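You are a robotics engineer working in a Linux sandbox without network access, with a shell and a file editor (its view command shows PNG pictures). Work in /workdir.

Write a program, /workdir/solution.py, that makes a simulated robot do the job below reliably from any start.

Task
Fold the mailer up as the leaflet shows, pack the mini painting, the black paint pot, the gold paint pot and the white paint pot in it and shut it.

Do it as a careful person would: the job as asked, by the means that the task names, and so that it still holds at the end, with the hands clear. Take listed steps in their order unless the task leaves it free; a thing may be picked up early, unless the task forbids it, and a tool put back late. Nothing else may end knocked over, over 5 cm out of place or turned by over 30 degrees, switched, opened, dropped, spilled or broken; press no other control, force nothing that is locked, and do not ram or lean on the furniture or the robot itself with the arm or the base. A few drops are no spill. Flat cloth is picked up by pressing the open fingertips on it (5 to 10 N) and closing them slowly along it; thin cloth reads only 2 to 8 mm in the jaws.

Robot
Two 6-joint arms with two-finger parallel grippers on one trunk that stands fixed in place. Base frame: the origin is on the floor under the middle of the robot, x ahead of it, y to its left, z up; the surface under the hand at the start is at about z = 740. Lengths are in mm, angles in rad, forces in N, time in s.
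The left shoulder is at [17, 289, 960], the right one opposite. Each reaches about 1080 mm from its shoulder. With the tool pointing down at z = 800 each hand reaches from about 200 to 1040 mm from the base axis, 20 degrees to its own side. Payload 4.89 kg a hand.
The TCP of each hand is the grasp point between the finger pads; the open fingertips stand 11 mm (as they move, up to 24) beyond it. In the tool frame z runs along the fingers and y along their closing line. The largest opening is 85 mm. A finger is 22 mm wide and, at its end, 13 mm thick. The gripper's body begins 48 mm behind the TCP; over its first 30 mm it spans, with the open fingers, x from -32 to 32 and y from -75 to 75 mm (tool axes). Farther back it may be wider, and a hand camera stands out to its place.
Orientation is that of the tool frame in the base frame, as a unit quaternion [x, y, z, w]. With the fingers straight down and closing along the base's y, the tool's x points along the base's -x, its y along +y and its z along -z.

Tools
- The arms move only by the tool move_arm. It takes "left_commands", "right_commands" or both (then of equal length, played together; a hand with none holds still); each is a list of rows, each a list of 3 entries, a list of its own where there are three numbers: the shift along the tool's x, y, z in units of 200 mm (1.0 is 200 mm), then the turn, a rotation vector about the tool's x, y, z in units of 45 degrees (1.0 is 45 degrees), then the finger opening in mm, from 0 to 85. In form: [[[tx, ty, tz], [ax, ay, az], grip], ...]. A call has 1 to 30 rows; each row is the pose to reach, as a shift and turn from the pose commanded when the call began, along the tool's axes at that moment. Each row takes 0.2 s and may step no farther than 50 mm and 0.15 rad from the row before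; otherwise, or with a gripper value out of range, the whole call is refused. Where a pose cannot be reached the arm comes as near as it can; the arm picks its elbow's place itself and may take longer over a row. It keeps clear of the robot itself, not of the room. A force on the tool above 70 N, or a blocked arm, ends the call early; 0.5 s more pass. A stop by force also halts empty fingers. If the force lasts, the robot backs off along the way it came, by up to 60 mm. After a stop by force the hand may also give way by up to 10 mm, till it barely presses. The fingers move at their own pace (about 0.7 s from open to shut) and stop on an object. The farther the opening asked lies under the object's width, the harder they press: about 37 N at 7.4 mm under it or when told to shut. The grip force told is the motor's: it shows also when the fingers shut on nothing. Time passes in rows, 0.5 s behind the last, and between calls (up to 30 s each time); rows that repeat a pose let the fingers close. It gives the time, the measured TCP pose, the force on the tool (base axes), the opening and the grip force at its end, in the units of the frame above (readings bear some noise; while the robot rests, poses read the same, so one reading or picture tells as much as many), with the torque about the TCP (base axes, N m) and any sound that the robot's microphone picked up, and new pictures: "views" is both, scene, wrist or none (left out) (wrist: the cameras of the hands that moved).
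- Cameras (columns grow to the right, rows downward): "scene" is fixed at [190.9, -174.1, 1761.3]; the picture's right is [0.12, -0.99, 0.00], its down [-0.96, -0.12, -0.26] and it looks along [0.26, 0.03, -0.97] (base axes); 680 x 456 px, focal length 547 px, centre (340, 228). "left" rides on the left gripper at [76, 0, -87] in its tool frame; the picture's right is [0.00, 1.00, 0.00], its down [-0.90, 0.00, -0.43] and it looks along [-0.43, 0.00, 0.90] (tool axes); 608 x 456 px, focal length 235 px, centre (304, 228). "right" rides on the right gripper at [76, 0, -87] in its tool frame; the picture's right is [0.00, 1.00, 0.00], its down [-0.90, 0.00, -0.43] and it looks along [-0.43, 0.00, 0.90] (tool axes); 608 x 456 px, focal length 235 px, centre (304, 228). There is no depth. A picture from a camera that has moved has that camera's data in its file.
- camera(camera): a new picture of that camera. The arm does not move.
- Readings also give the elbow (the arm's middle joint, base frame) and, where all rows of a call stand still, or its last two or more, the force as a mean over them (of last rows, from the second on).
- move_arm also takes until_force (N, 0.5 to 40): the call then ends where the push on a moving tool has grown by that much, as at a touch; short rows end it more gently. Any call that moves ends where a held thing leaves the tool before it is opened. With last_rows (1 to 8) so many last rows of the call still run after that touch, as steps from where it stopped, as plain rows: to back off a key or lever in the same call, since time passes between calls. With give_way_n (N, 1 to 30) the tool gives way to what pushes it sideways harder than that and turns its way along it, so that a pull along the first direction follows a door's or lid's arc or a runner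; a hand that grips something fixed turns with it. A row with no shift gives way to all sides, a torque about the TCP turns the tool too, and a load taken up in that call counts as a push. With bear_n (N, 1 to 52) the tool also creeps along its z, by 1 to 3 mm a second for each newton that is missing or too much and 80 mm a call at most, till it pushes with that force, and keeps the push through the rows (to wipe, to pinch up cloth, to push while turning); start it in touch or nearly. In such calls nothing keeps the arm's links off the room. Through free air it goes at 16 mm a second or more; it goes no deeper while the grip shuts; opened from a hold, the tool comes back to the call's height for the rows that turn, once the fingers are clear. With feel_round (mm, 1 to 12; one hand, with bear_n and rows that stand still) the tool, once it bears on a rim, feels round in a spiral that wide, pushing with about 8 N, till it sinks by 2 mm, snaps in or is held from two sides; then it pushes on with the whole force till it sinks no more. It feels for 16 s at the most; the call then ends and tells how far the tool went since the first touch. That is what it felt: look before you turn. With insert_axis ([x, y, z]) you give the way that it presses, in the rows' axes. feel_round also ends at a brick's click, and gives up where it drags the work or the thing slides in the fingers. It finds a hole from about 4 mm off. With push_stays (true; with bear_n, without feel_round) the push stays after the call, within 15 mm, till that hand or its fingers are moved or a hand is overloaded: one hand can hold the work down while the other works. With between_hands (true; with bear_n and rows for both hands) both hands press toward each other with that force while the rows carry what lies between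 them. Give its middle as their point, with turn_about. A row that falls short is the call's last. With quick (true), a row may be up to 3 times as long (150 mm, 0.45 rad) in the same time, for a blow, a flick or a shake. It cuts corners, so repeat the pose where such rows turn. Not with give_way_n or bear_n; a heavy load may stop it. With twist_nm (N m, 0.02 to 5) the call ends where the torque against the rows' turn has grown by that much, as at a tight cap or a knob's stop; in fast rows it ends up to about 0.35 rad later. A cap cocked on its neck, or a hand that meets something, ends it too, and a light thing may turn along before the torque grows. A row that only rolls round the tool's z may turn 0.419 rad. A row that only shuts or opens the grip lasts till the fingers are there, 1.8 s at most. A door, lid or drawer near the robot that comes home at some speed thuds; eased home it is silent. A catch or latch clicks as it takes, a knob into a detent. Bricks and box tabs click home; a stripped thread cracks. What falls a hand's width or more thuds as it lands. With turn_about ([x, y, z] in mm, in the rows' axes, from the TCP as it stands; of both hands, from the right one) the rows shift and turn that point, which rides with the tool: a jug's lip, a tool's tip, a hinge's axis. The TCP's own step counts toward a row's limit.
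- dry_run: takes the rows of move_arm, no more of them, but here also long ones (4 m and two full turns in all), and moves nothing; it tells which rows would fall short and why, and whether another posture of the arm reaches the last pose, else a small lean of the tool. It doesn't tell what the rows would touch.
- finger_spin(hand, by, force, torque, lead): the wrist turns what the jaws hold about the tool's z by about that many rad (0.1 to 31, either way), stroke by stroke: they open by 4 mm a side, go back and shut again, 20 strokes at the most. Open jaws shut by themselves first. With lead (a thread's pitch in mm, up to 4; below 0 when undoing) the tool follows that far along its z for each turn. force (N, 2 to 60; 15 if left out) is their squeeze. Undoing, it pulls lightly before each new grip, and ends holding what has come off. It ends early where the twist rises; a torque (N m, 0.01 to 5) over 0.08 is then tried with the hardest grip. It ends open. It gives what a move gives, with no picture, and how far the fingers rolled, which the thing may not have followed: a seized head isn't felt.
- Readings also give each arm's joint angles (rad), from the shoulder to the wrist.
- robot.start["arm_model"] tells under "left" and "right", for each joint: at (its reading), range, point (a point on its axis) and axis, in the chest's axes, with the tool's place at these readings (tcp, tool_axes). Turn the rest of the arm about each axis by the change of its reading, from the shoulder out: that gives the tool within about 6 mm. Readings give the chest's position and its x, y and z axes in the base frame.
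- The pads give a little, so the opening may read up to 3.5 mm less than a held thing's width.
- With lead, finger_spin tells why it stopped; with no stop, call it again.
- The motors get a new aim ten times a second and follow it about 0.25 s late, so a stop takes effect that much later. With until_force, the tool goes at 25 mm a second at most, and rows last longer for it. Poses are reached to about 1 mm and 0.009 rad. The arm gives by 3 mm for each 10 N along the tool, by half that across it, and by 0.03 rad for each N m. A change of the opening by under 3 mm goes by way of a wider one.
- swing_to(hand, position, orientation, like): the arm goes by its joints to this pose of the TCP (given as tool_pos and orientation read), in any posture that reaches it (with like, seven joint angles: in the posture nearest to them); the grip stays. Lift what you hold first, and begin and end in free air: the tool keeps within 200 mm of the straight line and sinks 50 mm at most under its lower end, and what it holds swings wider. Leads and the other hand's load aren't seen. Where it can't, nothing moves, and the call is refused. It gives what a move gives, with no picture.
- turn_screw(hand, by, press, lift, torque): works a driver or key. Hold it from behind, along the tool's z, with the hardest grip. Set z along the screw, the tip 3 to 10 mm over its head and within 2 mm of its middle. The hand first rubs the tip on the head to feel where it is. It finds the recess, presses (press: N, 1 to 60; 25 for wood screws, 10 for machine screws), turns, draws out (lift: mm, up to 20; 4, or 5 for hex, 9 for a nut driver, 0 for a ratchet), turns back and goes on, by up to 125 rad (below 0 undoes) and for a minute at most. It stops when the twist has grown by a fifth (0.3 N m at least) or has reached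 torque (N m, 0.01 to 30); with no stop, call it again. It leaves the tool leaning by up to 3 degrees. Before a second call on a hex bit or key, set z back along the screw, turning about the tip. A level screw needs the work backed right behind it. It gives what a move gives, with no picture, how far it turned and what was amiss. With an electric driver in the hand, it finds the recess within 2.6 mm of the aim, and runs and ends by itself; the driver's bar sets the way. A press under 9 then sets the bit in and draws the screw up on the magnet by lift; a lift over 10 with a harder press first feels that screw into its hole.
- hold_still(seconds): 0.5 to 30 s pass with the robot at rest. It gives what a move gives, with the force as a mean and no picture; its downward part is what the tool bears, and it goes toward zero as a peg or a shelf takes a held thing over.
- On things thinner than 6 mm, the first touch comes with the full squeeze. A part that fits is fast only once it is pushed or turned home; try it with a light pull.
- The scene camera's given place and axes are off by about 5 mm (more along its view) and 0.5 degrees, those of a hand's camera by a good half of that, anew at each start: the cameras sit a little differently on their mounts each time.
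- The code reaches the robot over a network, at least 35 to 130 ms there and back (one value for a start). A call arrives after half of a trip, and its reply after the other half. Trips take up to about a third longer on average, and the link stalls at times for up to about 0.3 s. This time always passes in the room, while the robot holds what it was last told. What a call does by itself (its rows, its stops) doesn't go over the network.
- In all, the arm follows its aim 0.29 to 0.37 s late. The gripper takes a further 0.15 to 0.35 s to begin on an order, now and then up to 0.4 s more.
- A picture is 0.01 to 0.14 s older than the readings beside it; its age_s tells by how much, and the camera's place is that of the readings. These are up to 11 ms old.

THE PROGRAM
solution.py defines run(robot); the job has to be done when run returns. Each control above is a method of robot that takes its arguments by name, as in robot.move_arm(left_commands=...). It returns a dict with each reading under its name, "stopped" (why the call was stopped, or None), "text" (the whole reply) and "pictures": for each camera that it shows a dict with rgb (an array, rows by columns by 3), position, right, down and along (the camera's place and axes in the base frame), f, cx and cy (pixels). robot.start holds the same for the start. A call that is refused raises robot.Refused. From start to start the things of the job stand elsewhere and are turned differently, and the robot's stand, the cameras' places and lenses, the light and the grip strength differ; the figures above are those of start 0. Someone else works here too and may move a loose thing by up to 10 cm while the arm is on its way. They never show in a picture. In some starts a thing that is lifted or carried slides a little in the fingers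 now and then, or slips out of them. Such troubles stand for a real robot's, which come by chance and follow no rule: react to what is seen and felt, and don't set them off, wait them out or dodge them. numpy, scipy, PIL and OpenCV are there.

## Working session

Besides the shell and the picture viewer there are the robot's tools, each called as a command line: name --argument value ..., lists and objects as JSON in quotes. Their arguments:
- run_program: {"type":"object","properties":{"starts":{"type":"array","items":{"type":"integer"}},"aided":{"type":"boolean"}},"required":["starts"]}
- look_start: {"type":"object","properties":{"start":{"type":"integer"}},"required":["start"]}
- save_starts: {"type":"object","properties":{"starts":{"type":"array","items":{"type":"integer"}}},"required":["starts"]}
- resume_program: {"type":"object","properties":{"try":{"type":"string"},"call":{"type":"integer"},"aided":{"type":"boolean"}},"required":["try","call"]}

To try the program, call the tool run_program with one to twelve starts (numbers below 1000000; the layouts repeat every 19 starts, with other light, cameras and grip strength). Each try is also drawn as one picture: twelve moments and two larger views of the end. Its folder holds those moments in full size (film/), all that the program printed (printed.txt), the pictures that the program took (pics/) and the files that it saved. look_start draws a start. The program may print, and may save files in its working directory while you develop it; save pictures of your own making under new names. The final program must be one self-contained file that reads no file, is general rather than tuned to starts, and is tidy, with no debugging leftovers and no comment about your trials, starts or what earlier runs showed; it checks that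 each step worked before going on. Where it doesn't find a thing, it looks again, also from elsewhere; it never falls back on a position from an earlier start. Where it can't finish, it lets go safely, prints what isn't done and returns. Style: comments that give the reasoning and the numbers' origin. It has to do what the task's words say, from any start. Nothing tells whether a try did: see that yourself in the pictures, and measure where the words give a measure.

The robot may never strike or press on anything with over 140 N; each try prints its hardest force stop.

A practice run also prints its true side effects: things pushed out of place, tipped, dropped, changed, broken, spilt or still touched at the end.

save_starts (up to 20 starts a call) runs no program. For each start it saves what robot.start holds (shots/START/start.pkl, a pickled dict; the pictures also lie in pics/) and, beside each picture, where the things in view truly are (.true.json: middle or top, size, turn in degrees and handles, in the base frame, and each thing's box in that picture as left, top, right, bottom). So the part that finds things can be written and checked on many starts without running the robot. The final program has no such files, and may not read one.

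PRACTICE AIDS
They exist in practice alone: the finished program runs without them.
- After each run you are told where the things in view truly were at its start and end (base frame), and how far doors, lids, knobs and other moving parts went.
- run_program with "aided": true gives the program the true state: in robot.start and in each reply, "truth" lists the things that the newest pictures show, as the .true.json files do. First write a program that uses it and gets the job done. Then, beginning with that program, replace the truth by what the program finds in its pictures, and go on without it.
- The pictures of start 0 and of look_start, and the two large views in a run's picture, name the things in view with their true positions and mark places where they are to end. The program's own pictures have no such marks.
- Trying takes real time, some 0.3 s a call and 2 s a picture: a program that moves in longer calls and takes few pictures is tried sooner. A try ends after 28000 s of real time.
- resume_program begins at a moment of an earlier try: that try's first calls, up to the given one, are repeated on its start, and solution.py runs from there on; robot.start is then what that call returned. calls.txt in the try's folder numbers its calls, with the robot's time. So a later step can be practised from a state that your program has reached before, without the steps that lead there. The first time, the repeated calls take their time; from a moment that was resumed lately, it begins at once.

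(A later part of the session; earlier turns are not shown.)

run_program --starts '[57,58,61,62,63,65,68,72]' --aided true

```text
start 57: the program ran to its end; ended at 491 s after 234 calls; force stops 0; side effects: none; picture: runs/041_start57/film.png
truly, at the start (base frame, mm): mailer middle [519.0, 117.0, 741.0], turned -112.0 degrees; mini painting middle [540.0, -307.0, 754.0], turned -49.0 degrees; mailer inside top [522.0, 115.0, 743.0], turned -112.0 degrees; black paint pot middle [434.0, -268.0, 758.0], turned -61.0 degrees; gold paint pot middle [496.0, -221.0, 758.0], turned -52.0 degrees; white paint pot middle [558.0, -174.0, 758.0], turned -43.0 degrees; small goods board middle [528.0, -260.0, 743.0], turned -53.0 degrees; mailer leaflet middle [821.0, -249.0, 873.0], turned -88.0 degrees; mailer back wall middle [592.0, 87.0, 741.0], turned to -0.0 degrees (shut 90.0, open 0.0); mailer right inner wall middle [452.0, -50.0, 741.0], turned to -0.0 degrees (shut 90.0, open 0.0); mailer front wall middle [445.0, 146.0, 741.0], turned to 0.0 degrees (shut 90.0, open 0.0); mailer left back ear middle [631.0, 190.0, 741.0], turned to 0.0 degrees (shut 90.0, open 0.0); mailer left outer wall middle [562.0, 227.0, 741.0], turned to -0.0 degrees (shut 90.0, open 0.0); mailer right back ear middle [550.0, -14.0, 741.0], turned to 0.0 degrees (shut 90.0, open 0.0); mailer lid middle [664.0, 59.0, 741.0], turned to -0.0 degrees (shut 90.0, open 0.0); mailer right outer wall middle [475.0, 7.0, 741.0], turned to -0.0 degrees (shut 90.0, open 0.0)
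truly, at the end (base frame, mm): mailer middle [499.0, 329.0, 741.0], turned -89.0 degrees; mini painting middle [478.0, 366.0, 751.0], turned 0.0 degrees; mailer inside top [503.0, 329.0, 743.0], turned -89.0 degrees; white paint pot middle [558.0, -174.0, 758.0], turned -43.0 degrees; mailer left lid wing middle [558.0, 430.0, 847.0], turned to 0.5 degrees (shut 90.0, open 0.0); mailer left wall top middle [497.0, 417.0, 797.0], turned to 80.7 degrees (shut 90.0, open 0.0); mailer tuck flap middle [539.0, 330.0, 904.0], turned to 70.8 degrees (shut 90.0, open 0.0); mailer left outer wall middle [497.0, 420.0, 769.0], turned to 89.5 degrees (shut 90.0, open 0.0); mailer left inner wall middle [498.0, 413.0, 771.0], turned to 98.5 degrees (shut 90.0, open 0.0); mailer lid middle [560.0, 330.0, 846.0], turned to 5.5 degrees (shut 90.0, open 0.0); mailer leaflet middle [844.0, -280.0, 873.0], turned -93.0 degrees; mailer front wall middle [447.0, 328.0, 769.0], turned to 88.3 degrees (shut 90.0, open 0.0); mailer back wall middle [554.0, 330.0, 769.0], turned to 82.5 degrees (shut 90.0, open 0.0); mailer right wall top middle [501.0, 241.0, 797.0], turned to 79.8 degrees (shut 90.0, open 0.0); mailer right lid wing middle [562.0, 231.0, 847.0], turned to 0.4 degrees (shut 90.0, open 0.0); mailer right inner wall middle [501.0, 245.0, 771.0], turned to 99.3 degrees (shut 90.0, open 0.0)
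truly, parts that move: mailer back wall turns from 90 (shut) to 0 (open) degrees: -0 at the start, -0.1 to 148.3 on the way, 82.5 at the end; mailer right inner wall turns from 90 (shut) to 0 (open) degrees: -0 at the start, -0 to 103.9 on the way, 99.3 at the end; mailer front wall turns from 90 (shut) to 0 (open) degrees: 0 at the start, 0 to 139.8 on the way, 88.3 at the end; mailer left back ear turns from 90 (shut) to 0 (open) degrees: 0 at the start, -28.2 to 165.7 on the way, 89.6 at the end; mailer left outer wall turns from 90 (shut) to 0 (open) degrees: -0 at the start, -0.2 to 90.7 on the way, 89.5 at the end; mailer right back ear turns from 90 (shut) to 0 (open) degrees: 0 at the start, -28.2 to 158.3 on the way, 89.5 at the end; mailer lid turns from 90 (shut) to 0 (open) degrees: -0 at the start, -0 to 21.5 on the way, 5.5 at the end; mailer right outer wall turns from 90 (shut) to 0 (open) degrees: -0 at the start, -0 to 90.7 on the way, 89.5 at the end
Setback: right hand out of reach, approached as far as the arm can: row 11 (row 11: joint 3 at its end (1 is at the shoulder); short by 12.0 mm and 0.
The right hand cannot back off: right hand out of reach, approached as far as the arm can: row 2 (row 2: joint 3 at its end (1 is at the shoulder); sh
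The right hand cannot back off: right hand out of reach, approached as far as the arm can: row 1 (row 1: joint 3 at its end (1 is at the shoulder); sh
Not done: right hand out of reach, approached as far as the arm can: row 1 (row 1: joint 3 at its end (1 is at the shoulder); short by 21.0 mm and 0.0

start 58: the program ran to its end; ended at 555 s after 268 calls; force stops 0; side effects: none; picture: runs/041_start58/film.png
truly, at the start (base frame, mm): mailer middle [579.0, 161.0, 741.0], turned -60.0 degrees; mini painting middle [497.0, -166.0, 754.0], turned -7.0 degrees; mailer inside top [583.0, 163.0, 743.0], turned -60.0 degrees; black paint pot middle [392.0, -206.0, 758.0], turned -19.0 degrees; gold paint pot middle [407.0, -130.0, 758.0], turned -10.0 degrees; white paint pot middle [422.0, -53.0, 758.0], turned -1.0 degrees; mailer back wall middle [648.0, 201.0, 741.0], turned to -0.0 degrees (shut 90.0, open 0.0); mailer left back ear middle [592.0, 295.0, 741.0], turned to 0.0 degrees (shut 90.0, open 0.0); mailer left lid wing middle [665.0, 326.0, 741.0], turned to 0.0 degrees (shut 90.0, open 0.0); mailer lid middle [715.0, 240.0, 741.0], turned to -0.0 degrees (shut 90.0, open 0.0); mailer left outer wall middle [520.0, 264.0, 741.0], turned to -0.0 degrees (shut 90.0, open 0.0); mailer left wall top middle [505.0, 291.0, 741.0], turned to -0.0 degrees (shut 90.0, open 0.0); mailer left inner wall middle [490.0, 316.0, 741.0], turned to -0.0 degrees (shut 90.0, open 0.0); mailer tuck flap middle [779.0, 277.0, 741.0], turned to -0.0 degrees (shut 90.0, open 0.0); mailer right back ear middle [702.0, 105.0, 741.0], turned to 0.0 degrees (shut 90.0, open 0.0); mailer left front ear middle [457.0, 217.0, 741.0], turned to -0.0 degrees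 (shut 90.0, open 0.0)
truly, at the end (base frame, mm): mailer middle [506.0, 340.0, 741.0], turned -90.0 degrees; mini painting middle [486.0, 349.0, 751.0], turned 0.0 degrees; mailer inside top [510.0, 340.0, 743.0], turned -90.0 degrees; black paint pot middle [392.0, -206.0, 758.0], turned -19.0 degrees; gold paint pot middle [407.0, -130.0, 758.0], turned -10.0 degrees; white paint pot middle [422.0, -53.0, 758.0], turned -1.0 degrees; mailer left lid wing middle [566.0, 440.0, 847.0], turned to 0.6 degrees (shut 90.0, open 0.0); mailer right lid wing middle [566.0, 241.0, 847.0], turned to 0.3 degrees (shut 90.0, open 0.0); mailer tuck flap middle [552.0, 340.0, 913.0], turned to 48.2 degrees (shut 90.0, open 0.0); mailer right wall top middle [506.0, 252.0, 797.0], turned to 83.4 degrees (shut 90.0, open 0.0); mailer left wall top middle [506.0, 428.0, 797.0], turned to 86.0 degrees (shut 90.0, open 0.0); mailer right outer wall middle [506.0, 249.0, 769.0], turned to 89.5 degrees (shut 90.0, open 0.0); mailer right inner wall middle [506.0, 256.0, 771.0], turned to 95.8 degrees (shut 90.0, open 0.0); mailer left outer wall middle [506.0, 431.0, 769.0], turned to 89.5 degrees (shut 90.0, open 0.0); mailer lid middle [566.0, 340.0, 846.0], turned to 3.0 degrees (shut 90.0, open 0.0); mailer left inner wall middle [506.0, 424.0, 770.0], turned to 93.2 degrees (shut 90.0, open 0.0)
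truly, parts that move: mailer back wall turns from 90 (shut) to 0 (open) degrees: -0 at the start, -0.1 to 148.3 on the way, 83.7 at the end; mailer left back ear turns from 90 (shut) to 0 (open) degrees: 0 at the start, -28 to 164.5 on the way, 89.4 at the end; mailer left lid wing turns from 90 (shut) to 0 (open) degrees: 0 at the start, 0 to 1.1 on the way, 0.6 at the end; mailer lid turns from 90 (shut) to 0 (open) degrees: -0 at the start, -0 to 16.1 on the way, 3 at the end; mailer left outer wall turns from 90 (shut) to 0 (open) degrees: -0 at the start, -0.2 to 90.8 on the way, 89.5 at the end; mailer left wall top turns from 90 (shut) to 0 (open) degrees: -0 at the start, -0 to 96.1 on the way, 86 at the end; mailer left inner wall turns from 90 (shut) to 0 (open) degrees: -0 at the start, -0 to 105 on the way, 93.2 at the end; mailer tuck flap turns from 90 (shut) to 0 (open) degrees: -0 at the start, -0 to 96.1 on the way, 48.2 at the end
Setback: the mini painting is not in the mailer
Setback: the mini painting is not to be seen
Setback: the mini painting is not to be seen
Not done: the mini painting is not packed.

start 61: the program ran to its end; ended at 609 s after 307 calls; force stops 0; side effects: none; picture: runs/041_start61/film.png
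truly, at the start (base frame, mm): mailer middle [422.0, 306.0, 741.0], turned -108.0 degrees; mini painting middle [483.0, -173.0, 754.0], turned 169.0 degrees; mailer inside top [426.0, 305.0, 743.0], turned -108.0 degrees; black paint pot middle [590.0, -139.0, 758.0], turned 157.0 degrees; gold paint pot middle [570.0, -215.0, 758.0], turned 166.0 degrees; white paint pot middle [550.0, -290.0, 758.0], turned 175.0 degrees; mailer tuck flap middle [641.0, 234.0, 741.0], turned to -0.0 degrees (shut 90.0, open 0.0); mailer left lid wing middle [603.0, 351.0, 741.0], turned to 0.0 degrees (shut 90.0, open 0.0); mailer lid middle [571.0, 257.0, 741.0], turned to -0.0 degrees (shut 90.0, open 0.0); mailer right lid wing middle [540.0, 162.0, 741.0], turned to 0.0 degrees (shut 90.0, open 0.0); mailer left back ear middle [531.0, 386.0, 741.0], turned to 0.0 degrees (shut 90.0, open 0.0); mailer back wall middle [498.0, 281.0, 741.0], turned to -0.0 degrees (shut 90.0, open 0.0); small goods board middle [521.0, -204.0, 743.0], turned 165.0 degrees; mailer right back ear middle [462.0, 178.0, 741.0], turned to 0.0 degrees (shut 90.0, open 0.0); mailer leaflet middle [788.0, -50.0, 873.0], turned -92.0 degrees; mailer left outer wall middle [460.0, 419.0, 741.0], turned to -0.0 degrees (shut 90.0, open 0.0)
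truly, at the end (base frame, mm): mailer middle [505.0, 339.0, 741.0], turned -90.0 degrees; mini painting middle [487.0, 350.0, 751.0], turned 180.0 degrees; mailer inside top [509.0, 339.0, 743.0], turned -90.0 degrees; black paint pot middle [590.0, -139.0, 758.0], turned 157.0 degrees; gold paint pot middle [570.0, -215.0, 758.0], turned 166.0 degrees; white paint pot middle [550.0, -290.0, 758.0], turned 175.0 degrees; mailer right lid wing middle [567.0, 239.0, 846.0], turned to 0.3 degrees (shut 90.0, open 0.0); mailer left lid wing middle [568.0, 438.0, 846.0], turned to 0.4 degrees (shut 90.0, open 0.0); mailer tuck flap middle [555.0, 339.0, 913.0], turned to 47.9 degrees (shut 90.0, open 0.0); mailer right wall top middle [505.0, 251.0, 797.0], turned to 84.2 degrees (shut 90.0, open 0.0); mailer left wall top middle [506.0, 427.0, 797.0], turned to 85.0 degrees (shut 90.0, open 0.0); mailer right outer wall middle [505.0, 248.0, 769.0], turned to 89.5 degrees (shut 90.0, open 0.0); mailer right inner wall middle [505.0, 255.0, 771.0], turned to 95.1 degrees (shut 90.0, open 0.0); mailer lid middle [568.0, 339.0, 846.0], turned to 2.7 degrees (shut 90.0, open 0.0); mailer left outer wall middle [506.0, 430.0, 769.0], turned to 89.5 degrees (shut 90.0, open 0.0); mailer left inner wall middle [506.0, 423.0, 770.0], turned to 94.2 degrees (shut 90.0, open 0.0)
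truly, parts that move: mailer tuck flap turns from 90 (shut) to 0 (open) degrees: -0 at the start, -0 to 95.3 on the way, 47.9 at the end; mailer left lid wing turns from 90 (shut) to 0 (open) degrees: 0 at the start, 0 to 0.6 on the way, 0.4 at the end; mailer lid turns from 90 (shut) to 0 (open) degrees: -0 at the start, -0 to 15.8 on the way, 2.7 at the end; mailer right lid wing turns from 90 (shut) to 0 (open) degrees: 0 at the start, 0 to 0.4 on the way, 0.3 at the end; mailer left back ear turns from 90 (shut) to 0 (open) degrees: 0 at the start, -27.9 to 165 on the way, 89.7 at the end; mailer back wall turns from 90 (shut) to 0 (open) degrees: -0 at the start, -0 to 148.3 on the way, 82.9 at the end; mailer right back ear turns from 90 (shut) to 0 (open) degrees: 0 at the start, -12.3 to 163.7 on the way, 89.5 at the end; mailer left outer wall turns from 90 (shut) to 0 (open) degrees: -0 at the start, -0.2 to 90.7 on the way, 89.5 at the end
Setback: the mini painting is not in the mailer
Setback: the mini painting does not stay in its place
Setback: the mini painting does not stay in its place
Not done: the mini painting is not packed.

start 62: the program ran to its end; ended at 144 s after 64 calls; force stops 0; side effects: none; picture: runs/041_start62/film.png
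truly, at the start (base frame, mm): mailer middle [538.0, 280.0, 741.0], turned -94.0 degrees; mini painting middle [596.0, -216.0, 754.0], turned -137.0 degrees; mailer inside top [542.0, 280.0, 743.0], turned -94.0 degrees; black paint pot middle [633.0, -110.0, 758.0], turned -149.0 degrees; gold paint pot middle [682.0, -171.0, 758.0], turned -140.0 degrees; white paint pot middle [731.0, -232.0, 758.0], turned -131.0 degrees; small goods board middle [644.0, -204.0, 743.0], turned -141.0 degrees; mailer front wall middle [459.0, 285.0, 741.0], turned to -0.0 degrees (shut 90.0, open 0.0); mailer right outer wall middle [530.0, 162.0, 741.0], turned to -0.0 degrees (shut 90.0, open 0.0); mailer right front ear middle [453.0, 175.0, 741.0], turned to -0.0 degrees (shut 90.0, open 0.0); mailer right wall top middle [528.0, 131.0, 741.0], turned to -0.0 degrees (shut 90.0, open 0.0); mailer back wall middle [617.0, 275.0, 741.0], turned to -0.0 degrees (shut 90.0, open 0.0); mailer right back ear middle [608.0, 166.0, 741.0], turned to 0.0 degrees (shut 90.0, open 0.0); mailer right inner wall middle [527.0, 101.0, 741.0], turned to 0.0 degrees (shut 90.0, open 0.0); mailer left front ear middle [467.0, 395.0, 741.0], turned to -0.0 degrees (shut 90.0, open 0.0); mailer left outer wall middle [545.0, 398.0, 741.0], turned to -0.0 degrees (shut 90.0, open 0.0)
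truly, at the end (base frame, mm): mailer middle [648.0, 280.0, 742.0], turned 0.0 degrees; mailer inside top [648.0, 284.0, 743.0], turned 0.0 degrees; black paint pot middle [633.0, -110.0, 758.0], turned -149.0 degrees; gold paint pot middle [682.0, -171.0, 758.0], turned -140.0 degrees; mailer front wall middle [648.0, 226.0, 769.0], turned to 84.1 degrees (shut 90.0, open 0.0); mailer left front ear middle [539.0, 223.0, 767.0], turned to -7.6 degrees (shut 90.0, open 0.0); mailer lid middle [648.0, 437.0, 742.0], turned to 0.3 degrees (shut 90.0, open 0.0); mailer left lid wing middle [548.0, 437.0, 742.0], turned to 0.2 degrees (shut 90.0, open 0.0); mailer back wall middle [648.0, 359.0, 741.0], turned to 0.0 degrees (shut 90.0, open 0.0); mailer left back ear middle [538.0, 358.0, 742.0], turned to 0.3 degrees (shut 90.0, open 0.0); mailer tuck flap middle [648.0, 510.0, 742.0], turned to -0.0 degrees (shut 90.0, open 0.0); mailer right front ear middle [758.0, 223.0, 767.0], turned to -7.6 degrees (shut 90.0, open 0.0); mailer right lid wing middle [747.0, 438.0, 742.0], turned to 0.2 degrees (shut 90.0, open 0.0); mailer left outer wall middle [530.0, 280.0, 742.0], turned to 0.3 degrees (shut 90.0, open 0.0); mailer right back ear middle [758.0, 358.0, 742.0], turned to 0.4 degrees (shut 90.0, open 0.0); mailer left wall top middle [499.0, 280.0, 742.0], turned to 0.0 degrees (shut 90.0, open 0.0)
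truly, parts that move: mailer front wall turns from 90 (shut) to 0 (open) degrees: -0 at the start, -0.1 to 143.5 on the way, 84.1 at the end; mailer right outer wall turns from 90 (shut) to 0 (open) degrees: -0 at the start, -0 to 0.5 on the way, 0.5 at the end; mailer right front ear turns from 90 (shut) to 0 (open) degrees: -0 at the start, -20.1 to -0 on the way, -7.6 at the end; mailer right wall top turns from 90 (shut) to 0 (open) degrees: -0 at the start, -0 to -0 on the way, -0 at the end; mailer back wall turns from 90 (shut) to 0 (open) degrees: -0 at the start, -0 to 0.1 on the way, 0 at the end; mailer right back ear turns from 90 (shut) to 0 (open) degrees: 0 at the start, 0 to 0.4 on the way, 0.4 at the end; mailer right inner wall turns from 90 (shut) to 0 (open) degrees: 0 at the start, 0 to 0 on the way, -0 at the end; mailer left front ear turns from 90 (shut) to 0 (open) degrees: -0 at the start, -20.1 to 0.1 on the way, -7.6 at the end
Setback: right hand out of reach, approached as far as the arm can: row 9 (row 9: joint 3 at its end (1 is at the shoulder); short by 6.0 mm and 0.017
Setback: right hand out of reach, approached as far as the arm can: row 8 (row 8: joint 3 at its end (1 is at the shoulder); short by 12.0 mm and 0.03
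Setback: right hand out of reach, approached as far as the arm can: row 9 (row 9: joint 3 at its end (1 is at the shoulder); short by 6.0 mm and 0.017
Not done: the tuck flap does not bend.

start 63: the program ran to its end; ended at 595 s after 310 calls; force stops 0; side effects: none; picture: runs/041_start63/film.png
truly, at the start (base frame, mm): mailer middle [423.0, 220.0, 741.0], turned -60.0 degrees; mini painting middle [389.0, -158.0, 754.0], turned -162.0 degrees; mailer inside top [426.0, 222.0, 743.0], turned -60.0 degrees; black paint pot middle [468.0, -77.0, 758.0], turned -174.0 degrees; gold paint pot middle [486.0, -153.0, 758.0], turned -165.0 degrees; white paint pot middle [504.0, -229.0, 758.0], turned -156.0 degrees; mailer tuck flap middle [622.0, 335.0, 741.0], turned to -0.0 degrees (shut 90.0, open 0.0); mailer lid middle [558.0, 299.0, 741.0], turned to -0.0 degrees (shut 90.0, open 0.0); mailer leaflet middle [753.0, -77.0, 873.0], turned -84.0 degrees; mailer left lid wing middle [509.0, 385.0, 741.0], turned to 0.0 degrees (shut 90.0, open 0.0); mailer right lid wing middle [608.0, 213.0, 741.0], turned to 0.0 degrees (shut 90.0, open 0.0); mailer back wall middle [491.0, 260.0, 741.0], turned to -0.0 degrees (shut 90.0, open 0.0); mailer left back ear middle [435.0, 354.0, 741.0], turned to 0.0 degrees (shut 90.0, open 0.0); mailer right back ear middle [545.0, 164.0, 741.0], turned to 0.0 degrees (shut 90.0, open 0.0); small goods board middle [438.0, -167.0, 743.0], turned -166.0 degrees; mailer left outer wall middle [363.0, 323.0, 741.0], turned to -0.0 degrees (shut 90.0, open 0.0)
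truly, at the end (base frame, mm): mailer middle [507.0, 337.0, 741.0], turned -92.0 degrees; mini painting middle [489.0, 348.0, 751.0], turned 178.0 degrees; mailer inside top [511.0, 337.0, 743.0], turned -92.0 degrees; black paint pot middle [468.0, -77.0, 758.0], turned -174.0 degrees; gold paint pot middle [486.0, -153.0, 758.0], turned -165.0 degrees; white paint pot middle [504.0, -229.0, 758.0], turned -156.0 degrees; mailer tuck flap middle [549.0, 336.0, 911.0], turned to 50.3 degrees (shut 90.0, open 0.0); mailer lid middle [566.0, 335.0, 846.0], turned to 5.8 degrees (shut 90.0, open 0.0); mailer left lid wing middle [570.0, 435.0, 847.0], turned to 0.6 degrees (shut 90.0, open 0.0); mailer left wall top middle [510.0, 425.0, 797.0], turned to 84.5 degrees (shut 90.0, open 0.0); mailer left inner wall middle [510.0, 421.0, 770.0], turned to 94.7 degrees (shut 90.0, open 0.0); mailer left outer wall middle [510.0, 428.0, 769.0], turned to 89.5 degrees (shut 90.0, open 0.0); mailer front wall middle [455.0, 339.0, 769.0], turned to 88.7 degrees (shut 90.0, open 0.0); mailer right lid wing middle [563.0, 236.0, 847.0], turned to 0.3 degrees (shut 90.0, open 0.0); mailer back wall middle [562.0, 335.0, 769.0], turned to 82.8 degrees (shut 90.0, open 0.0); mailer right wall top middle [503.0, 250.0, 797.0], turned to 83.0 degrees (shut 90.0, open 0.0)
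truly, parts that move: mailer tuck flap turns from 90 (shut) to 0 (open) degrees: -0 at the start, -0 to 100.6 on the way, 50.3 at the end; mailer lid turns from 90 (shut) to 0 (open) degrees: -0 at the start, -0 to 19.5 on the way, 5.8 at the end; mailer left lid wing turns from 90 (shut) to 0 (open) degrees: 0 at the start, 0 to 0.8 on the way, 0.6 at the end; mailer right lid wing turns from 90 (shut) to 0 (open) degrees: 0 at the start, 0 to 0.4 on the way, 0.3 at the end; mailer back wall turns from 90 (shut) to 0 (open) degrees: -0 at the start, -0.1 to 148.8 on the way, 82.8 at the end; mailer left back ear turns from 90 (shut) to 0 (open) degrees: 0 at the start, -30.3 to 166.9 on the way, 89.6 at the end; mailer right back ear turns from 90 (shut) to 0 (open) degrees: 0 at the start, -13.4 to 164.7 on the way, 89.5 at the end; mailer left outer wall turns from 90 (shut) to 0 (open) degrees: -0 at the start, -0.2 to 90.8 on the way, 89.5 at the end
Setback: left hand out of reach, approached as far as the arm can: row 18 (row 18: the arm would meet the other arm; short by 3.0 mm and 0.0 rad)
Setback: the mini painting is not in the mailer
Setback: the mini painting does not stay in its place
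Setback: the mini painting does not stay in its place
The right hand cannot back off: right hand out of reach, approached as far as the arm can: row 2 (row 2: joint 3 at its end (1 is at the shoulder); sh
Not done: right hand out of reach, approached as far as the arm can: row 1 (row 1: joint 3 at its end (1 is at the shoulder); short by 13.0 mm and 0.0

start 65: the program ran to its end; ended at 552 s after 269 calls; force stops 0; side effects: none; picture: runs/041_start65/film.png
truly, at the start (base frame, mm): mailer middle [447.0, 303.0, 741.0], turned -114.0 degrees; mini painting middle [492.0, -113.0, 754.0], turned -102.0 degrees; mailer inside top [450.0, 302.0, 743.0], turned -114.0 degrees; black paint pot middle [460.0, -5.0, 758.0], turned -114.0 degrees; gold paint pot middle [535.0, -26.0, 758.0], turned -105.0 degrees; white paint pot middle [610.0, -47.0, 758.0], turned -96.0 degrees; mailer left inner wall middle [519.0, 467.0, 741.0], turned to -0.0 degrees (shut 90.0, open 0.0); mailer left wall top middle [507.0, 440.0, 741.0], turned to -0.0 degrees (shut 90.0, open 0.0); mailer left back ear middle [562.0, 372.0, 741.0], turned to 0.0 degrees (shut 90.0, open 0.0); mailer left outer wall middle [495.0, 412.0, 741.0], turned to -0.0 degrees (shut 90.0, open 0.0); mailer left lid wing middle [631.0, 331.0, 741.0], turned to 0.0 degrees (shut 90.0, open 0.0); mailer left front ear middle [420.0, 435.0, 741.0], turned to -0.0 degrees (shut 90.0, open 0.0); mailer back wall middle [519.0, 271.0, 741.0], turned to -0.0 degrees (shut 90.0, open 0.0); small goods board middle [523.0, -75.0, 743.0], turned -106.0 degrees; mailer lid middle [590.0, 240.0, 741.0], turned to -0.0 degrees (shut 90.0, open 0.0); mailer leaflet middle [795.0, -105.0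, 873.0], turned -90.0 degrees
truly, at the end (base frame, mm): mailer middle [500.0, 339.0, 741.0], turned -89.0 degrees; mini painting middle [479.0, 348.0, 751.0], turned -179.0 degrees; mailer inside top [504.0, 339.0, 743.0], turned -89.0 degrees; black paint pot middle [460.0, -5.0, 758.0], turned -114.0 degrees; gold paint pot middle [535.0, -26.0, 758.0], turned -105.0 degrees; white paint pot middle [610.0, -47.0, 758.0], turned -96.0 degrees; mailer left lid wing middle [562.0, 439.0, 846.0], turned to 0.7 degrees (shut 90.0, open 0.0); mailer right lid wing middle [565.0, 240.0, 846.0], turned to 0.3 degrees (shut 90.0, open 0.0); mailer tuck flap middle [553.0, 340.0, 913.0], turned to 47.5 degrees (shut 90.0, open 0.0); mailer right wall top middle [502.0, 251.0, 797.0], turned to 84.4 degrees (shut 90.0, open 0.0); mailer left wall top middle [499.0, 426.0, 797.0], turned to 87.3 degrees (shut 90.0, open 0.0); mailer right outer wall middle [502.0, 248.0, 769.0], turned to 89.5 degrees (shut 90.0, open 0.0); mailer left outer wall middle [498.0, 430.0, 769.0], turned to 89.4 degrees (shut 90.0, open 0.0); mailer right inner wall middle [502.0, 255.0, 770.0], turned to 94.8 degrees (shut 90.0, open 0.0); mailer left inner wall middle [499.0, 423.0, 770.0], turned to 91.9 degrees (shut 90.0, open 0.0); mailer lid middle [564.0, 340.0, 846.0], turned to 0.2 degrees (shut 90.0, open 0.0)
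truly, parts that move: mailer left inner wall turns from 90 (shut) to 0 (open) degrees: -0 at the start, -0 to 99.5 on the way, 91.9 at the end; mailer left wall top turns from 90 (shut) to 0 (open) degrees: -0 at the start, -0 to 96.7 on the way, 87.3 at the end; mailer left back ear turns from 90 (shut) to 0 (open) degrees: 0 at the start, -27.8 to 165.7 on the way, 89.4 at the end; mailer left outer wall turns from 90 (shut) to 0 (open) degrees: -0 at the start, -0.2 to 90.7 on the way, 89.4 at the end; mailer left lid wing turns from 90 (shut) to 0 (open) degrees: 0 at the start, 0 to 1 on the way, 0.7 at the end; mailer left front ear turns from 90 (shut) to 0 (open) degrees: -0 at the start, -10.6 to 166.1 on the way, 89.4 at the end; mailer back wall turns from 90 (shut) to 0 (open) degrees: -0 at the start, -0 to 148.1 on the way, 83.4 at the end; mailer lid turns from 90 (shut) to 0 (open) degrees: -0 at the start, -0 to 14.9 on the way, 0.2 at the end
Setback: the mini painting is not in the mailer
Setback: the mini painting is not to be seen
Setback: the mini painting is not to be seen
Not done: the mini painting is not packed.

start 68: the program ran to its end; ended at 627 s after 310 calls; force stops 0; side effects: none; picture: runs/041_start68/film.png
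truly, at the start (base frame, mm): mailer middle [813.0, 201.0, 741.0], turned -30.0 degrees; mini painting middle [787.0, -124.0, 754.0], turned 157.0 degrees; mailer inside top [815.0, 205.0, 743.0], turned -30.0 degrees; black paint pot middle [899.0, -114.0, 758.0], turned 145.0 degrees; gold paint pot middle [863.0, -184.0, 758.0], turned 154.0 degrees; white paint pot middle [827.0, -253.0, 758.0], turned 163.0 degrees; mailer left inner wall middle [657.0, 291.0, 741.0], turned to -0.0 degrees (shut 90.0, open 0.0); mailer left wall top middle [683.0, 276.0, 741.0], turned to -0.0 degrees (shut 90.0, open 0.0); mailer left outer wall middle [710.0, 260.0, 741.0], turned to -0.0 degrees (shut 90.0, open 0.0); mailer left front ear middle [679.0, 189.0, 741.0], turned to -0.0 degrees (shut 90.0, open 0.0); mailer left back ear middle [756.0, 323.0, 741.0], turned to 0.0 degrees (shut 90.0, open 0.0); mailer left lid wing middle [805.0, 387.0, 741.0], turned to 0.0 degrees (shut 90.0, open 0.0); mailer front wall middle [773.0, 133.0, 741.0], turned to 0.0 degrees (shut 90.0, open 0.0); small goods board middle [817.0, -162.0, 743.0], turned 153.0 degrees; mailer back wall middle [852.0, 270.0, 741.0], turned to -0.0 degrees (shut 90.0, open 0.0); mailer lid middle [891.0, 337.0, 741.0], turned to -0.0 degrees (shut 90.0, open 0.0)
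truly, at the end (base frame, mm): mailer middle [703.0, 228.0, 741.0], turned -90.0 degrees; mini painting middle [685.0, 236.0, 751.0], turned -180.0 degrees; mailer inside top [707.0, 228.0, 743.0], turned -90.0 degrees; black paint pot middle [899.0, -114.0, 758.0], turned 145.0 degrees; gold paint pot middle [863.0, -184.0, 758.0], turned 154.0 degrees; white paint pot middle [827.0, -253.0, 758.0], turned 163.0 degrees; mailer left lid wing middle [766.0, 328.0, 846.0], turned to 1.1 degrees (shut 90.0, open 0.0); mailer right lid wing middle [768.0, 129.0, 846.0], turned to 0.3 degrees (shut 90.0, open 0.0); mailer tuck flap middle [756.0, 228.0, 913.0], turned to 49.2 degrees (shut 90.0, open 0.0); mailer left wall top middle [703.0, 316.0, 797.0], turned to 85.0 degrees (shut 90.0, open 0.0); mailer right wall top middle [704.0, 140.0, 797.0], turned to 83.8 degrees (shut 90.0, open 0.0); mailer left outer wall middle [703.0, 319.0, 769.0], turned to 89.5 degrees (shut 90.0, open 0.0); mailer left inner wall middle [703.0, 312.0, 770.0], turned to 94.2 degrees (shut 90.0, open 0.0); mailer right outer wall middle [704.0, 137.0, 769.0], turned to 89.5 degrees (shut 90.0, open 0.0); mailer lid middle [767.0, 228.0, 846.0], turned to 1.1 degrees (shut 90.0, open 0.0); mailer right inner wall middle [704.0, 144.0, 771.0], turned to 95.4 degrees (shut 90.0, open 0.0)
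truly, parts that move: mailer left inner wall turns from 90 (shut) to 0 (open) degrees: -0 at the start, -0 to 102.5 on the way, 94.2 at the end; mailer left wall top turns from 90 (shut) to 0 (open) degrees: -0 at the start, -0 to 94.4 on the way, 85 at the end; mailer left outer wall turns from 90 (shut) to 0 (open) degrees: -0 at the start, -0.2 to 90.8 on the way, 89.5 at the end; mailer left front ear turns from 90 (shut) to 0 (open) degrees: -0 at the start, -20.4 to 169.4 on the way, 89.4 at the end; mailer left back ear turns from 90 (shut) to 0 (open) degrees: 0 at the start, -27.8 to 164 on the way, 89.5 at the end; mailer left lid wing turns from 90 (shut) to 0 (open) degrees: 0 at the start, 0 to 7.5 on the way, 1.1 at the end; mailer front wall turns from 90 (shut) to 0 (open) degrees: 0 at the start, 0 to 143.6 on the way, 88.8 at the end; mailer back wall turns from 90 (shut) to 0 (open) degrees: -0 at the start, -0.1 to 148.1 on the way, 82.9 at the end
Setback: the mini painting is not in the mailer
Setback: the mini painting does not stay in its place
Setback: the mini painting does not stay in its place
Not done: the mini painting is not packed.

start 72: the program ran to its end; ended at 769 s after 394 calls; force stops 0; side effects: none; picture: runs/041_start72/film.png
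truly, at the start (base frame, mm): mailer middle [552.0, 179.0, 741.0], turned 6.0 degrees; mini painting middle [541.0, -166.0, 754.0], turned -79.0 degrees; mailer inside top [551.0, 183.0, 743.0], turned 6.0 degrees; black paint pot middle [470.0, -79.0, 758.0], turned -91.0 degrees; gold paint pot middle [547.0, -70.0, 758.0], turned -82.0 degrees; white paint pot middle [625.0, -60.0, 758.0], turned -73.0 degrees; mailer right back ear middle [653.0, 268.0, 741.0], turned to 0.0 degrees (shut 90.0, open 0.0); mailer back wall middle [543.0, 258.0, 741.0], turned to -0.0 degrees (shut 90.0, open 0.0); mailer right lid wing middle [634.0, 346.0, 741.0], turned to 0.0 degrees (shut 90.0, open 0.0); mailer lid middle [535.0, 335.0, 741.0], turned to -0.0 degrees (shut 90.0, open 0.0); mailer leaflet middle [841.0, -134.0, 873.0], turned -90.0 degrees; mailer right outer wall middle [670.0, 192.0, 741.0], turned to -0.0 degrees (shut 90.0, open 0.0); small goods board middle [555.0, -119.0, 743.0], turned -83.0 degrees; mailer tuck flap middle [527.0, 408.0, 741.0], turned to -0.0 degrees (shut 90.0, open 0.0); mailer right wall top middle [700.0, 195.0, 741.0], turned to -0.0 degrees (shut 90.0, open 0.0); mailer right inner wall middle [730.0, 198.0, 741.0], turned to -0.0 degrees (shut 90.0, open 0.0)
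truly, at the end (base frame, mm): mailer middle [495.0, 331.0, 741.0], turned -89.0 degrees; mini painting middle [479.0, 373.0, 751.0], turned -3.0 degrees; mailer left wall top middle [493.0, 419.0, 797.0], turned to 88.2 degrees (shut 90.0, open 0.0); mailer right wall top middle [496.0, 244.0, 797.0], turned to 86.8 degrees (shut 90.0, open 0.0); mailer left lid wing middle [491.0, 409.0, 786.0], turned to 93.9 degrees (shut 90.0, open 0.0); mailer right lid wing middle [493.0, 253.0, 786.0], turned to 92.8 degrees (shut 90.0, open 0.0); mailer left outer wall middle [493.0, 422.0, 769.0], turned to 89.5 degrees (shut 90.0, open 0.0); mailer left inner wall middle [493.0, 415.0, 770.0], turned to 91.0 degrees (shut 90.0, open 0.0); mailer right outer wall middle [496.0, 240.0, 769.0], turned to 89.5 degrees (shut 90.0, open 0.0); mailer lid middle [496.0, 331.0, 806.0], turned to 78.3 degrees (shut 90.0, open 0.0); mailer tuck flap middle [447.0, 331.0, 791.0], turned to 99.2 degrees (shut 90.0, open 0.0); mailer front wall middle [443.0, 331.0, 769.0], turned to 89.7 degrees (shut 90.0, open 0.0); mailer back wall middle [546.0, 332.0, 769.0], turned to 91.1 degrees (shut 90.0, open 0.0); small goods board middle [555.0, -119.0, 743.0], turned -83.0 degrees
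truly, parts that move: mailer right back ear turns from 90 (shut) to 0 (open) degrees: 0 at the start, -12.4 to 166.8 on the way, 89.7 at the end; mailer back wall turns from 90 (shut) to 0 (open) degrees: -0 at the start, -0.1 to 148.3 on the way, 91.1 at the end; mailer right lid wing turns from 90 (shut) to 0 (open) degrees: 0 at the start, 0 to 157.7 on the way, 92.8 at the end; mailer lid turns from 90 (shut) to 0 (open) degrees: -0 at the start, -2.6 to 78.6 on the way, 78.3 at the end; mailer right outer wall turns from 90 (shut) to 0 (open) degrees: -0 at the start, -0 to 90.8 on the way, 89.5 at the end; mailer tuck flap turns from 90 (shut) to 0 (open) degrees: -0 at the start, -0 to 112.6 on the way, 99.2 at the end; mailer right wall top turns from 90 (shut) to 0 (open) degrees: -0 at the start, -0 to 97.6 on the way, 86.8 at the end; mailer right inner wall turns from 90 (shut) to 0 (open) degrees: -0 at the start, -0 to 109 on the way, 92.5 at the end
Not done: the lid does not stay shut.
```

```bash
cd /workdir && ls && wc -l src/*.py dev/*.py && cat src/a_motion.py
```

```text
__pycache__
dev
last.sh
mk.sh
old
pics
runs
shots
solution.py
src
start0
tmp
   222 src/a_motion.py
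   364 src/b_vision.py
   261 src/c_handling.py
   182 src/d_fold.py
   187 src/e_pack.py
    93 src/f_shut.py
    89 dev/chk.py
   122 dev/dbg.py
    14 dev/e1.py
    36 dev/e2.py
     8 dev/e3.py
    18 dev/e4.py
    19 dev/e5.py
    17 dev/e6.py
    24 dev/kin.py
    20 dev/lay.py
    95 dev/lib0.py
    30 dev/m1.py
    18 dev/m2.py
    17 dev/m3.py
    14 dev/m4.py
    17 dev/m5.py
     9 dev/m6.py
   115 dev/mock.py
    28 dev/s1.py
     1 dev/s2.py
    10 dev/sh.py
    21 dev/util.py
    23 dev/vt.py
  2074 total
import re
from functools import partial
from itertools import product

import cv2
import numpy as np
from scipy.spatial.distance import cdist
from scipy.spatial.transform import Rotation

HANDS = ("left", "right")
UP = np.array([0.0, 0.0, 1.0])
# Fingers straight down, camera on the +x side.
UPRIGHT = np.diag([1.0, -1.0, -1.0])
PAD_HALF_WIDTH = 11.0
PAD_THICKNESS = 8.0


class Trouble(Exception):
    """A step did not work and cannot be mended."""


def cos(deg):
    return np.cos(np.radians(deg))


def sin(deg):
    return np.sin(np.radians(deg))


def heading(deg):
    return np.array([cos(deg), sin(deg), 0.0])


def turn(axis, deg):
    return Rotation.from_rotvec(np.radians(deg) * np.asarray(axis, float)).as_matrix()


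def wrap(deg, period=360.0):
    return (deg + period / 2) % period - period / 2


def aim(camera, lean=0.0, toward=None):
    """Tool axes: camera on the side `camera` (a heading), the hand leaning by `lean` to `toward`."""
    toward = camera if toward is None else toward
    return turn(heading(toward + 90), lean) @ turn(UP, camera) @ UPRIGHT


def tip_reach(gap):
    """How far the fingertips stand beyond the TCP: they ride on 57.5 mm links, 11 mm open to 24 shut."""
    return np.sqrt(57.5 ** 2 - (gap / 2 - 5.7) ** 2) - 33.0


def split(axes):
    """A hand's axes as its lean (a level rotation vector) and its spin from the rest pose (degrees)."""
    body = -axes[:, 2]
    hinge = np.cross(UP, body)
    size = np.linalg.norm(hinge)
    lean = hinge / size * np.arctan2(size, body[2]) if size > 1e-9 else np.zeros(3)
    side = Rotation.from_rotvec(-lean).apply(axes[:, 0])
    return lean, wrap(np.degrees(np.arctan2(side[1], side[0])) - 180)


def blend(first, second, share):
    """Axes between two others. The spin never crosses 180 degrees, where the wrist's range ends."""
    (lean0, spin0), (lean1, spin1) = split(first), split(second)
    lean = Rotation.from_rotvec(lean0 + share * (lean1 - lean0)).as_matrix()
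    return lean @ turn(UP, 180 + spin0 + share * (spin1 - spin0)) @ UPRIGHT


class Pose:
    """A hand's TCP, tool axes and finger opening in the base frame."""

    def __init__(self, at, axes, grip):
        self.at, self.axes, self.grip = np.asarray(at, float), axes, float(grip)

    def shifted(self, by):
        return Pose(self.at + np.asarray(by, float), self.axes, self.grip)

    def raised(self, by):
        return self.shifted(by * UP)

    def swung(self, pivot, axis, deg):
        return Pose(pivot + turn(axis, deg) @ (self.at - pivot), turn(axis, deg) @ self.axes, self.grip)

    def gripping(self, grip):
        return Pose(self.at, self.axes, grip)

    @property
    def tip(self):
        return self.at + self.axes[:, 2] * tip_reach(self.grip)


class Frame:
    """A level frame on the table: origin and yaw (degrees) in the base frame."""

    def __init__(self, origin, yaw):
        self.origin, self.yaw = np.asarray(origin, float), float(yaw)
        self.axes = turn(UP, yaw)

    def world(self, point):
        return self.origin + np.asarray(point, float) @ self.axes.T

    def local(self, point):
        return (np.asarray(point, float) - self.origin) @ self.axes

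    def place(self, pose):
        return Pose(self.world(pose.at), self.axes @ pose.axes, pose.grip)

    def view(self, pose):
        return Pose(self.local(pose.at), self.axes.T @ pose.axes, pose.grip)

    def offset(self, other):
        """How far another frame is from this one: mm and degrees."""
        return np.linalg.norm((other.origin - self.origin)[:2]), abs(wrap(other.yaw - self.yaw))


def tips_at(point, axes, grip=0.0, gap=None, spot=(0.0, 0.0)):
    """The pose that puts the fingertips' middle (or `spot`, tool x and y from it) at `point`."""
    offset = np.array([spot[0], spot[1], tip_reach(grip if gap is None else gap)])
    return Pose(np.asarray(point, float) - axes @ offset, axes, grip)


class Arms:
    """Turns lists of poses into move_arm rows and keeps track of the commanded poses."""

    def __init__(self, robot):
        self.robot = robot
        self.reply = robot.start
        self.sent = {hand: self.measured(hand) for hand in HANDS}
        self.clicks = 0

    def gap(self, hand):
        return self.reply[hand + "_finger_gap"]

    def measured(self, hand):
        axes = Rotation.from_quat(self.reply[hand + "_orientation"]).as_matrix()
        return Pose(self.reply[hand + "_tool_pos"], axes, np.clip(self.gap(hand), 0, 85))

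    def force(self, hand):
        return np.array(self.reply.get(hand + "_mean force", self.reply[hand + "_wrist_force"]))

    @staticmethod
    def _steps(start, poses, step):
        """Rows of at most `step` mm and 0.14 rad (the limit is 0.15)."""
        rows = []
        for goal in poses:
            (lean0, spin0), (lean1, spin1) = split(start.axes), split(goal.axes)
            angle = np.hypot(np.linalg.norm(lean1 - lean0), np.radians(spin1 - spin0))
            count = max(1, int(np.ceil(max(np.linalg.norm(goal.at - start.at) / step, angle / 0.13) - 1e-6)))
            for k in range(1, count + 1):
                share = k / count
                rows.append(Pose(start.at + share * (goal.at - start.at),
                                 blend(start.axes, goal.axes, share), goal.grip))
            start = goal
        return rows

    def _commands(self, hand, rows):
        base = self.sent[hand]
        return [[(base.axes.T @ (row.at - base.at) / 200).tolist(),
                 (Rotation.from_matrix(base.axes.T @ row.axes).as_rotvec() / (np.pi / 4)).tolist(),
                 float(np.clip(row.grip, 0, 85))] for row in rows]

    @staticmethod
    def _row(why, count):
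        """The number of the row in which a call stopped."""
        found = re.search(r"row (\d+)", why)
        return min(int(found.group(1)), count) if found else count

    def _plan(self, ways, step, rest):
        plans = {hand: self._steps(self.sent[hand], poses, step) for hand, poses in ways.items()}
        count = max(len(rows) for rows in plans.values()) + rest
        return {hand: rows + rows[-1:] * (count - len(rows)) for hand, rows in plans.items()}

    def move(self, ways, step=45.0, rest=0, carrying=False, **options):
        """Plays {hand: poses} together, then `rest` still rows. Returns why it stopped early, or None."""
        plans = self._plan(ways, step, rest)
        while all(plans.values()):
            parts = {hand: rows[:30] for hand, rows in plans.items()}
            commands = {hand + "_commands": self._commands(hand, rows) for hand, rows in parts.items()}
            self.reply = self.robot.move_arm(views="none", **commands, **options)
            self.clicks += self.reply["text"].count("click")
            why = self.reply["stopped"]
            short = [key for key in self.reply if "out of reach" in key]
            count = len(next(iter(parts.values())))
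            row = self._row(why, count) if why else count
            for hand, rows in parts.items():
                # After a stop, or short of its goal, the robot takes the place it got to as its command.
                early = why or any(key.startswith(hand) for key in short)
                self.sent[hand] = self.measured(hand).gripping(rows[row - 1].grip) if early else rows[-1]
            if short:
                raise Trouble(f"{short[0]}: {self.reply[short[0]]}")
            if not why:
                plans = {hand: rows[30:] for hand, rows in plans.items()}
            elif "left the tool" in why and not carrying:
                # Open fingers that were pressed on the card read like a grip, so lifting them reads like a loss.
                plans = self._plan({hand: rows[row - 1:] for hand, rows in plans.items()}, 49.0, 0)
            elif "as was asked" in why:
                return why
            else:
                raise Trouble(why)
        return None

    def settle(self, hand):
        """At rest in free air a hand is where it is commanded to be; this ends any drift in the book-keeping."""
        now, sent = self.measured(hand), self.sent[hand]
        twist = Rotation.from_matrix(now.axes @ sent.axes.T).magnitude()
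        if np.linalg.norm(self.force(hand)) < 3 and (np.linalg.norm(now.at - sent.at) > 2.5 or twist > 0.02):
            self.sent[hand] = now.gripping(sent.grip)

    def go(self, hand, *poses, **options):
        return self.move({hand: poses}, **options)

    def wait(self, seconds):
        self.reply = self.robot.hold_still(seconds=seconds)

    def grip(self, hand, grip):
        return self.go(hand, self.sent[hand].gripping(grip))

    def over(self, hand, goal, height):
        """Poses that take a hand up to where its tips are at `height`, across, and down to `goal`."""
        start = self.sent[hand]
        return [start.raised(max(0.0, height - start.tip[2])), goal.raised(max(0.0, height - goal.tip[2])), goal]
```

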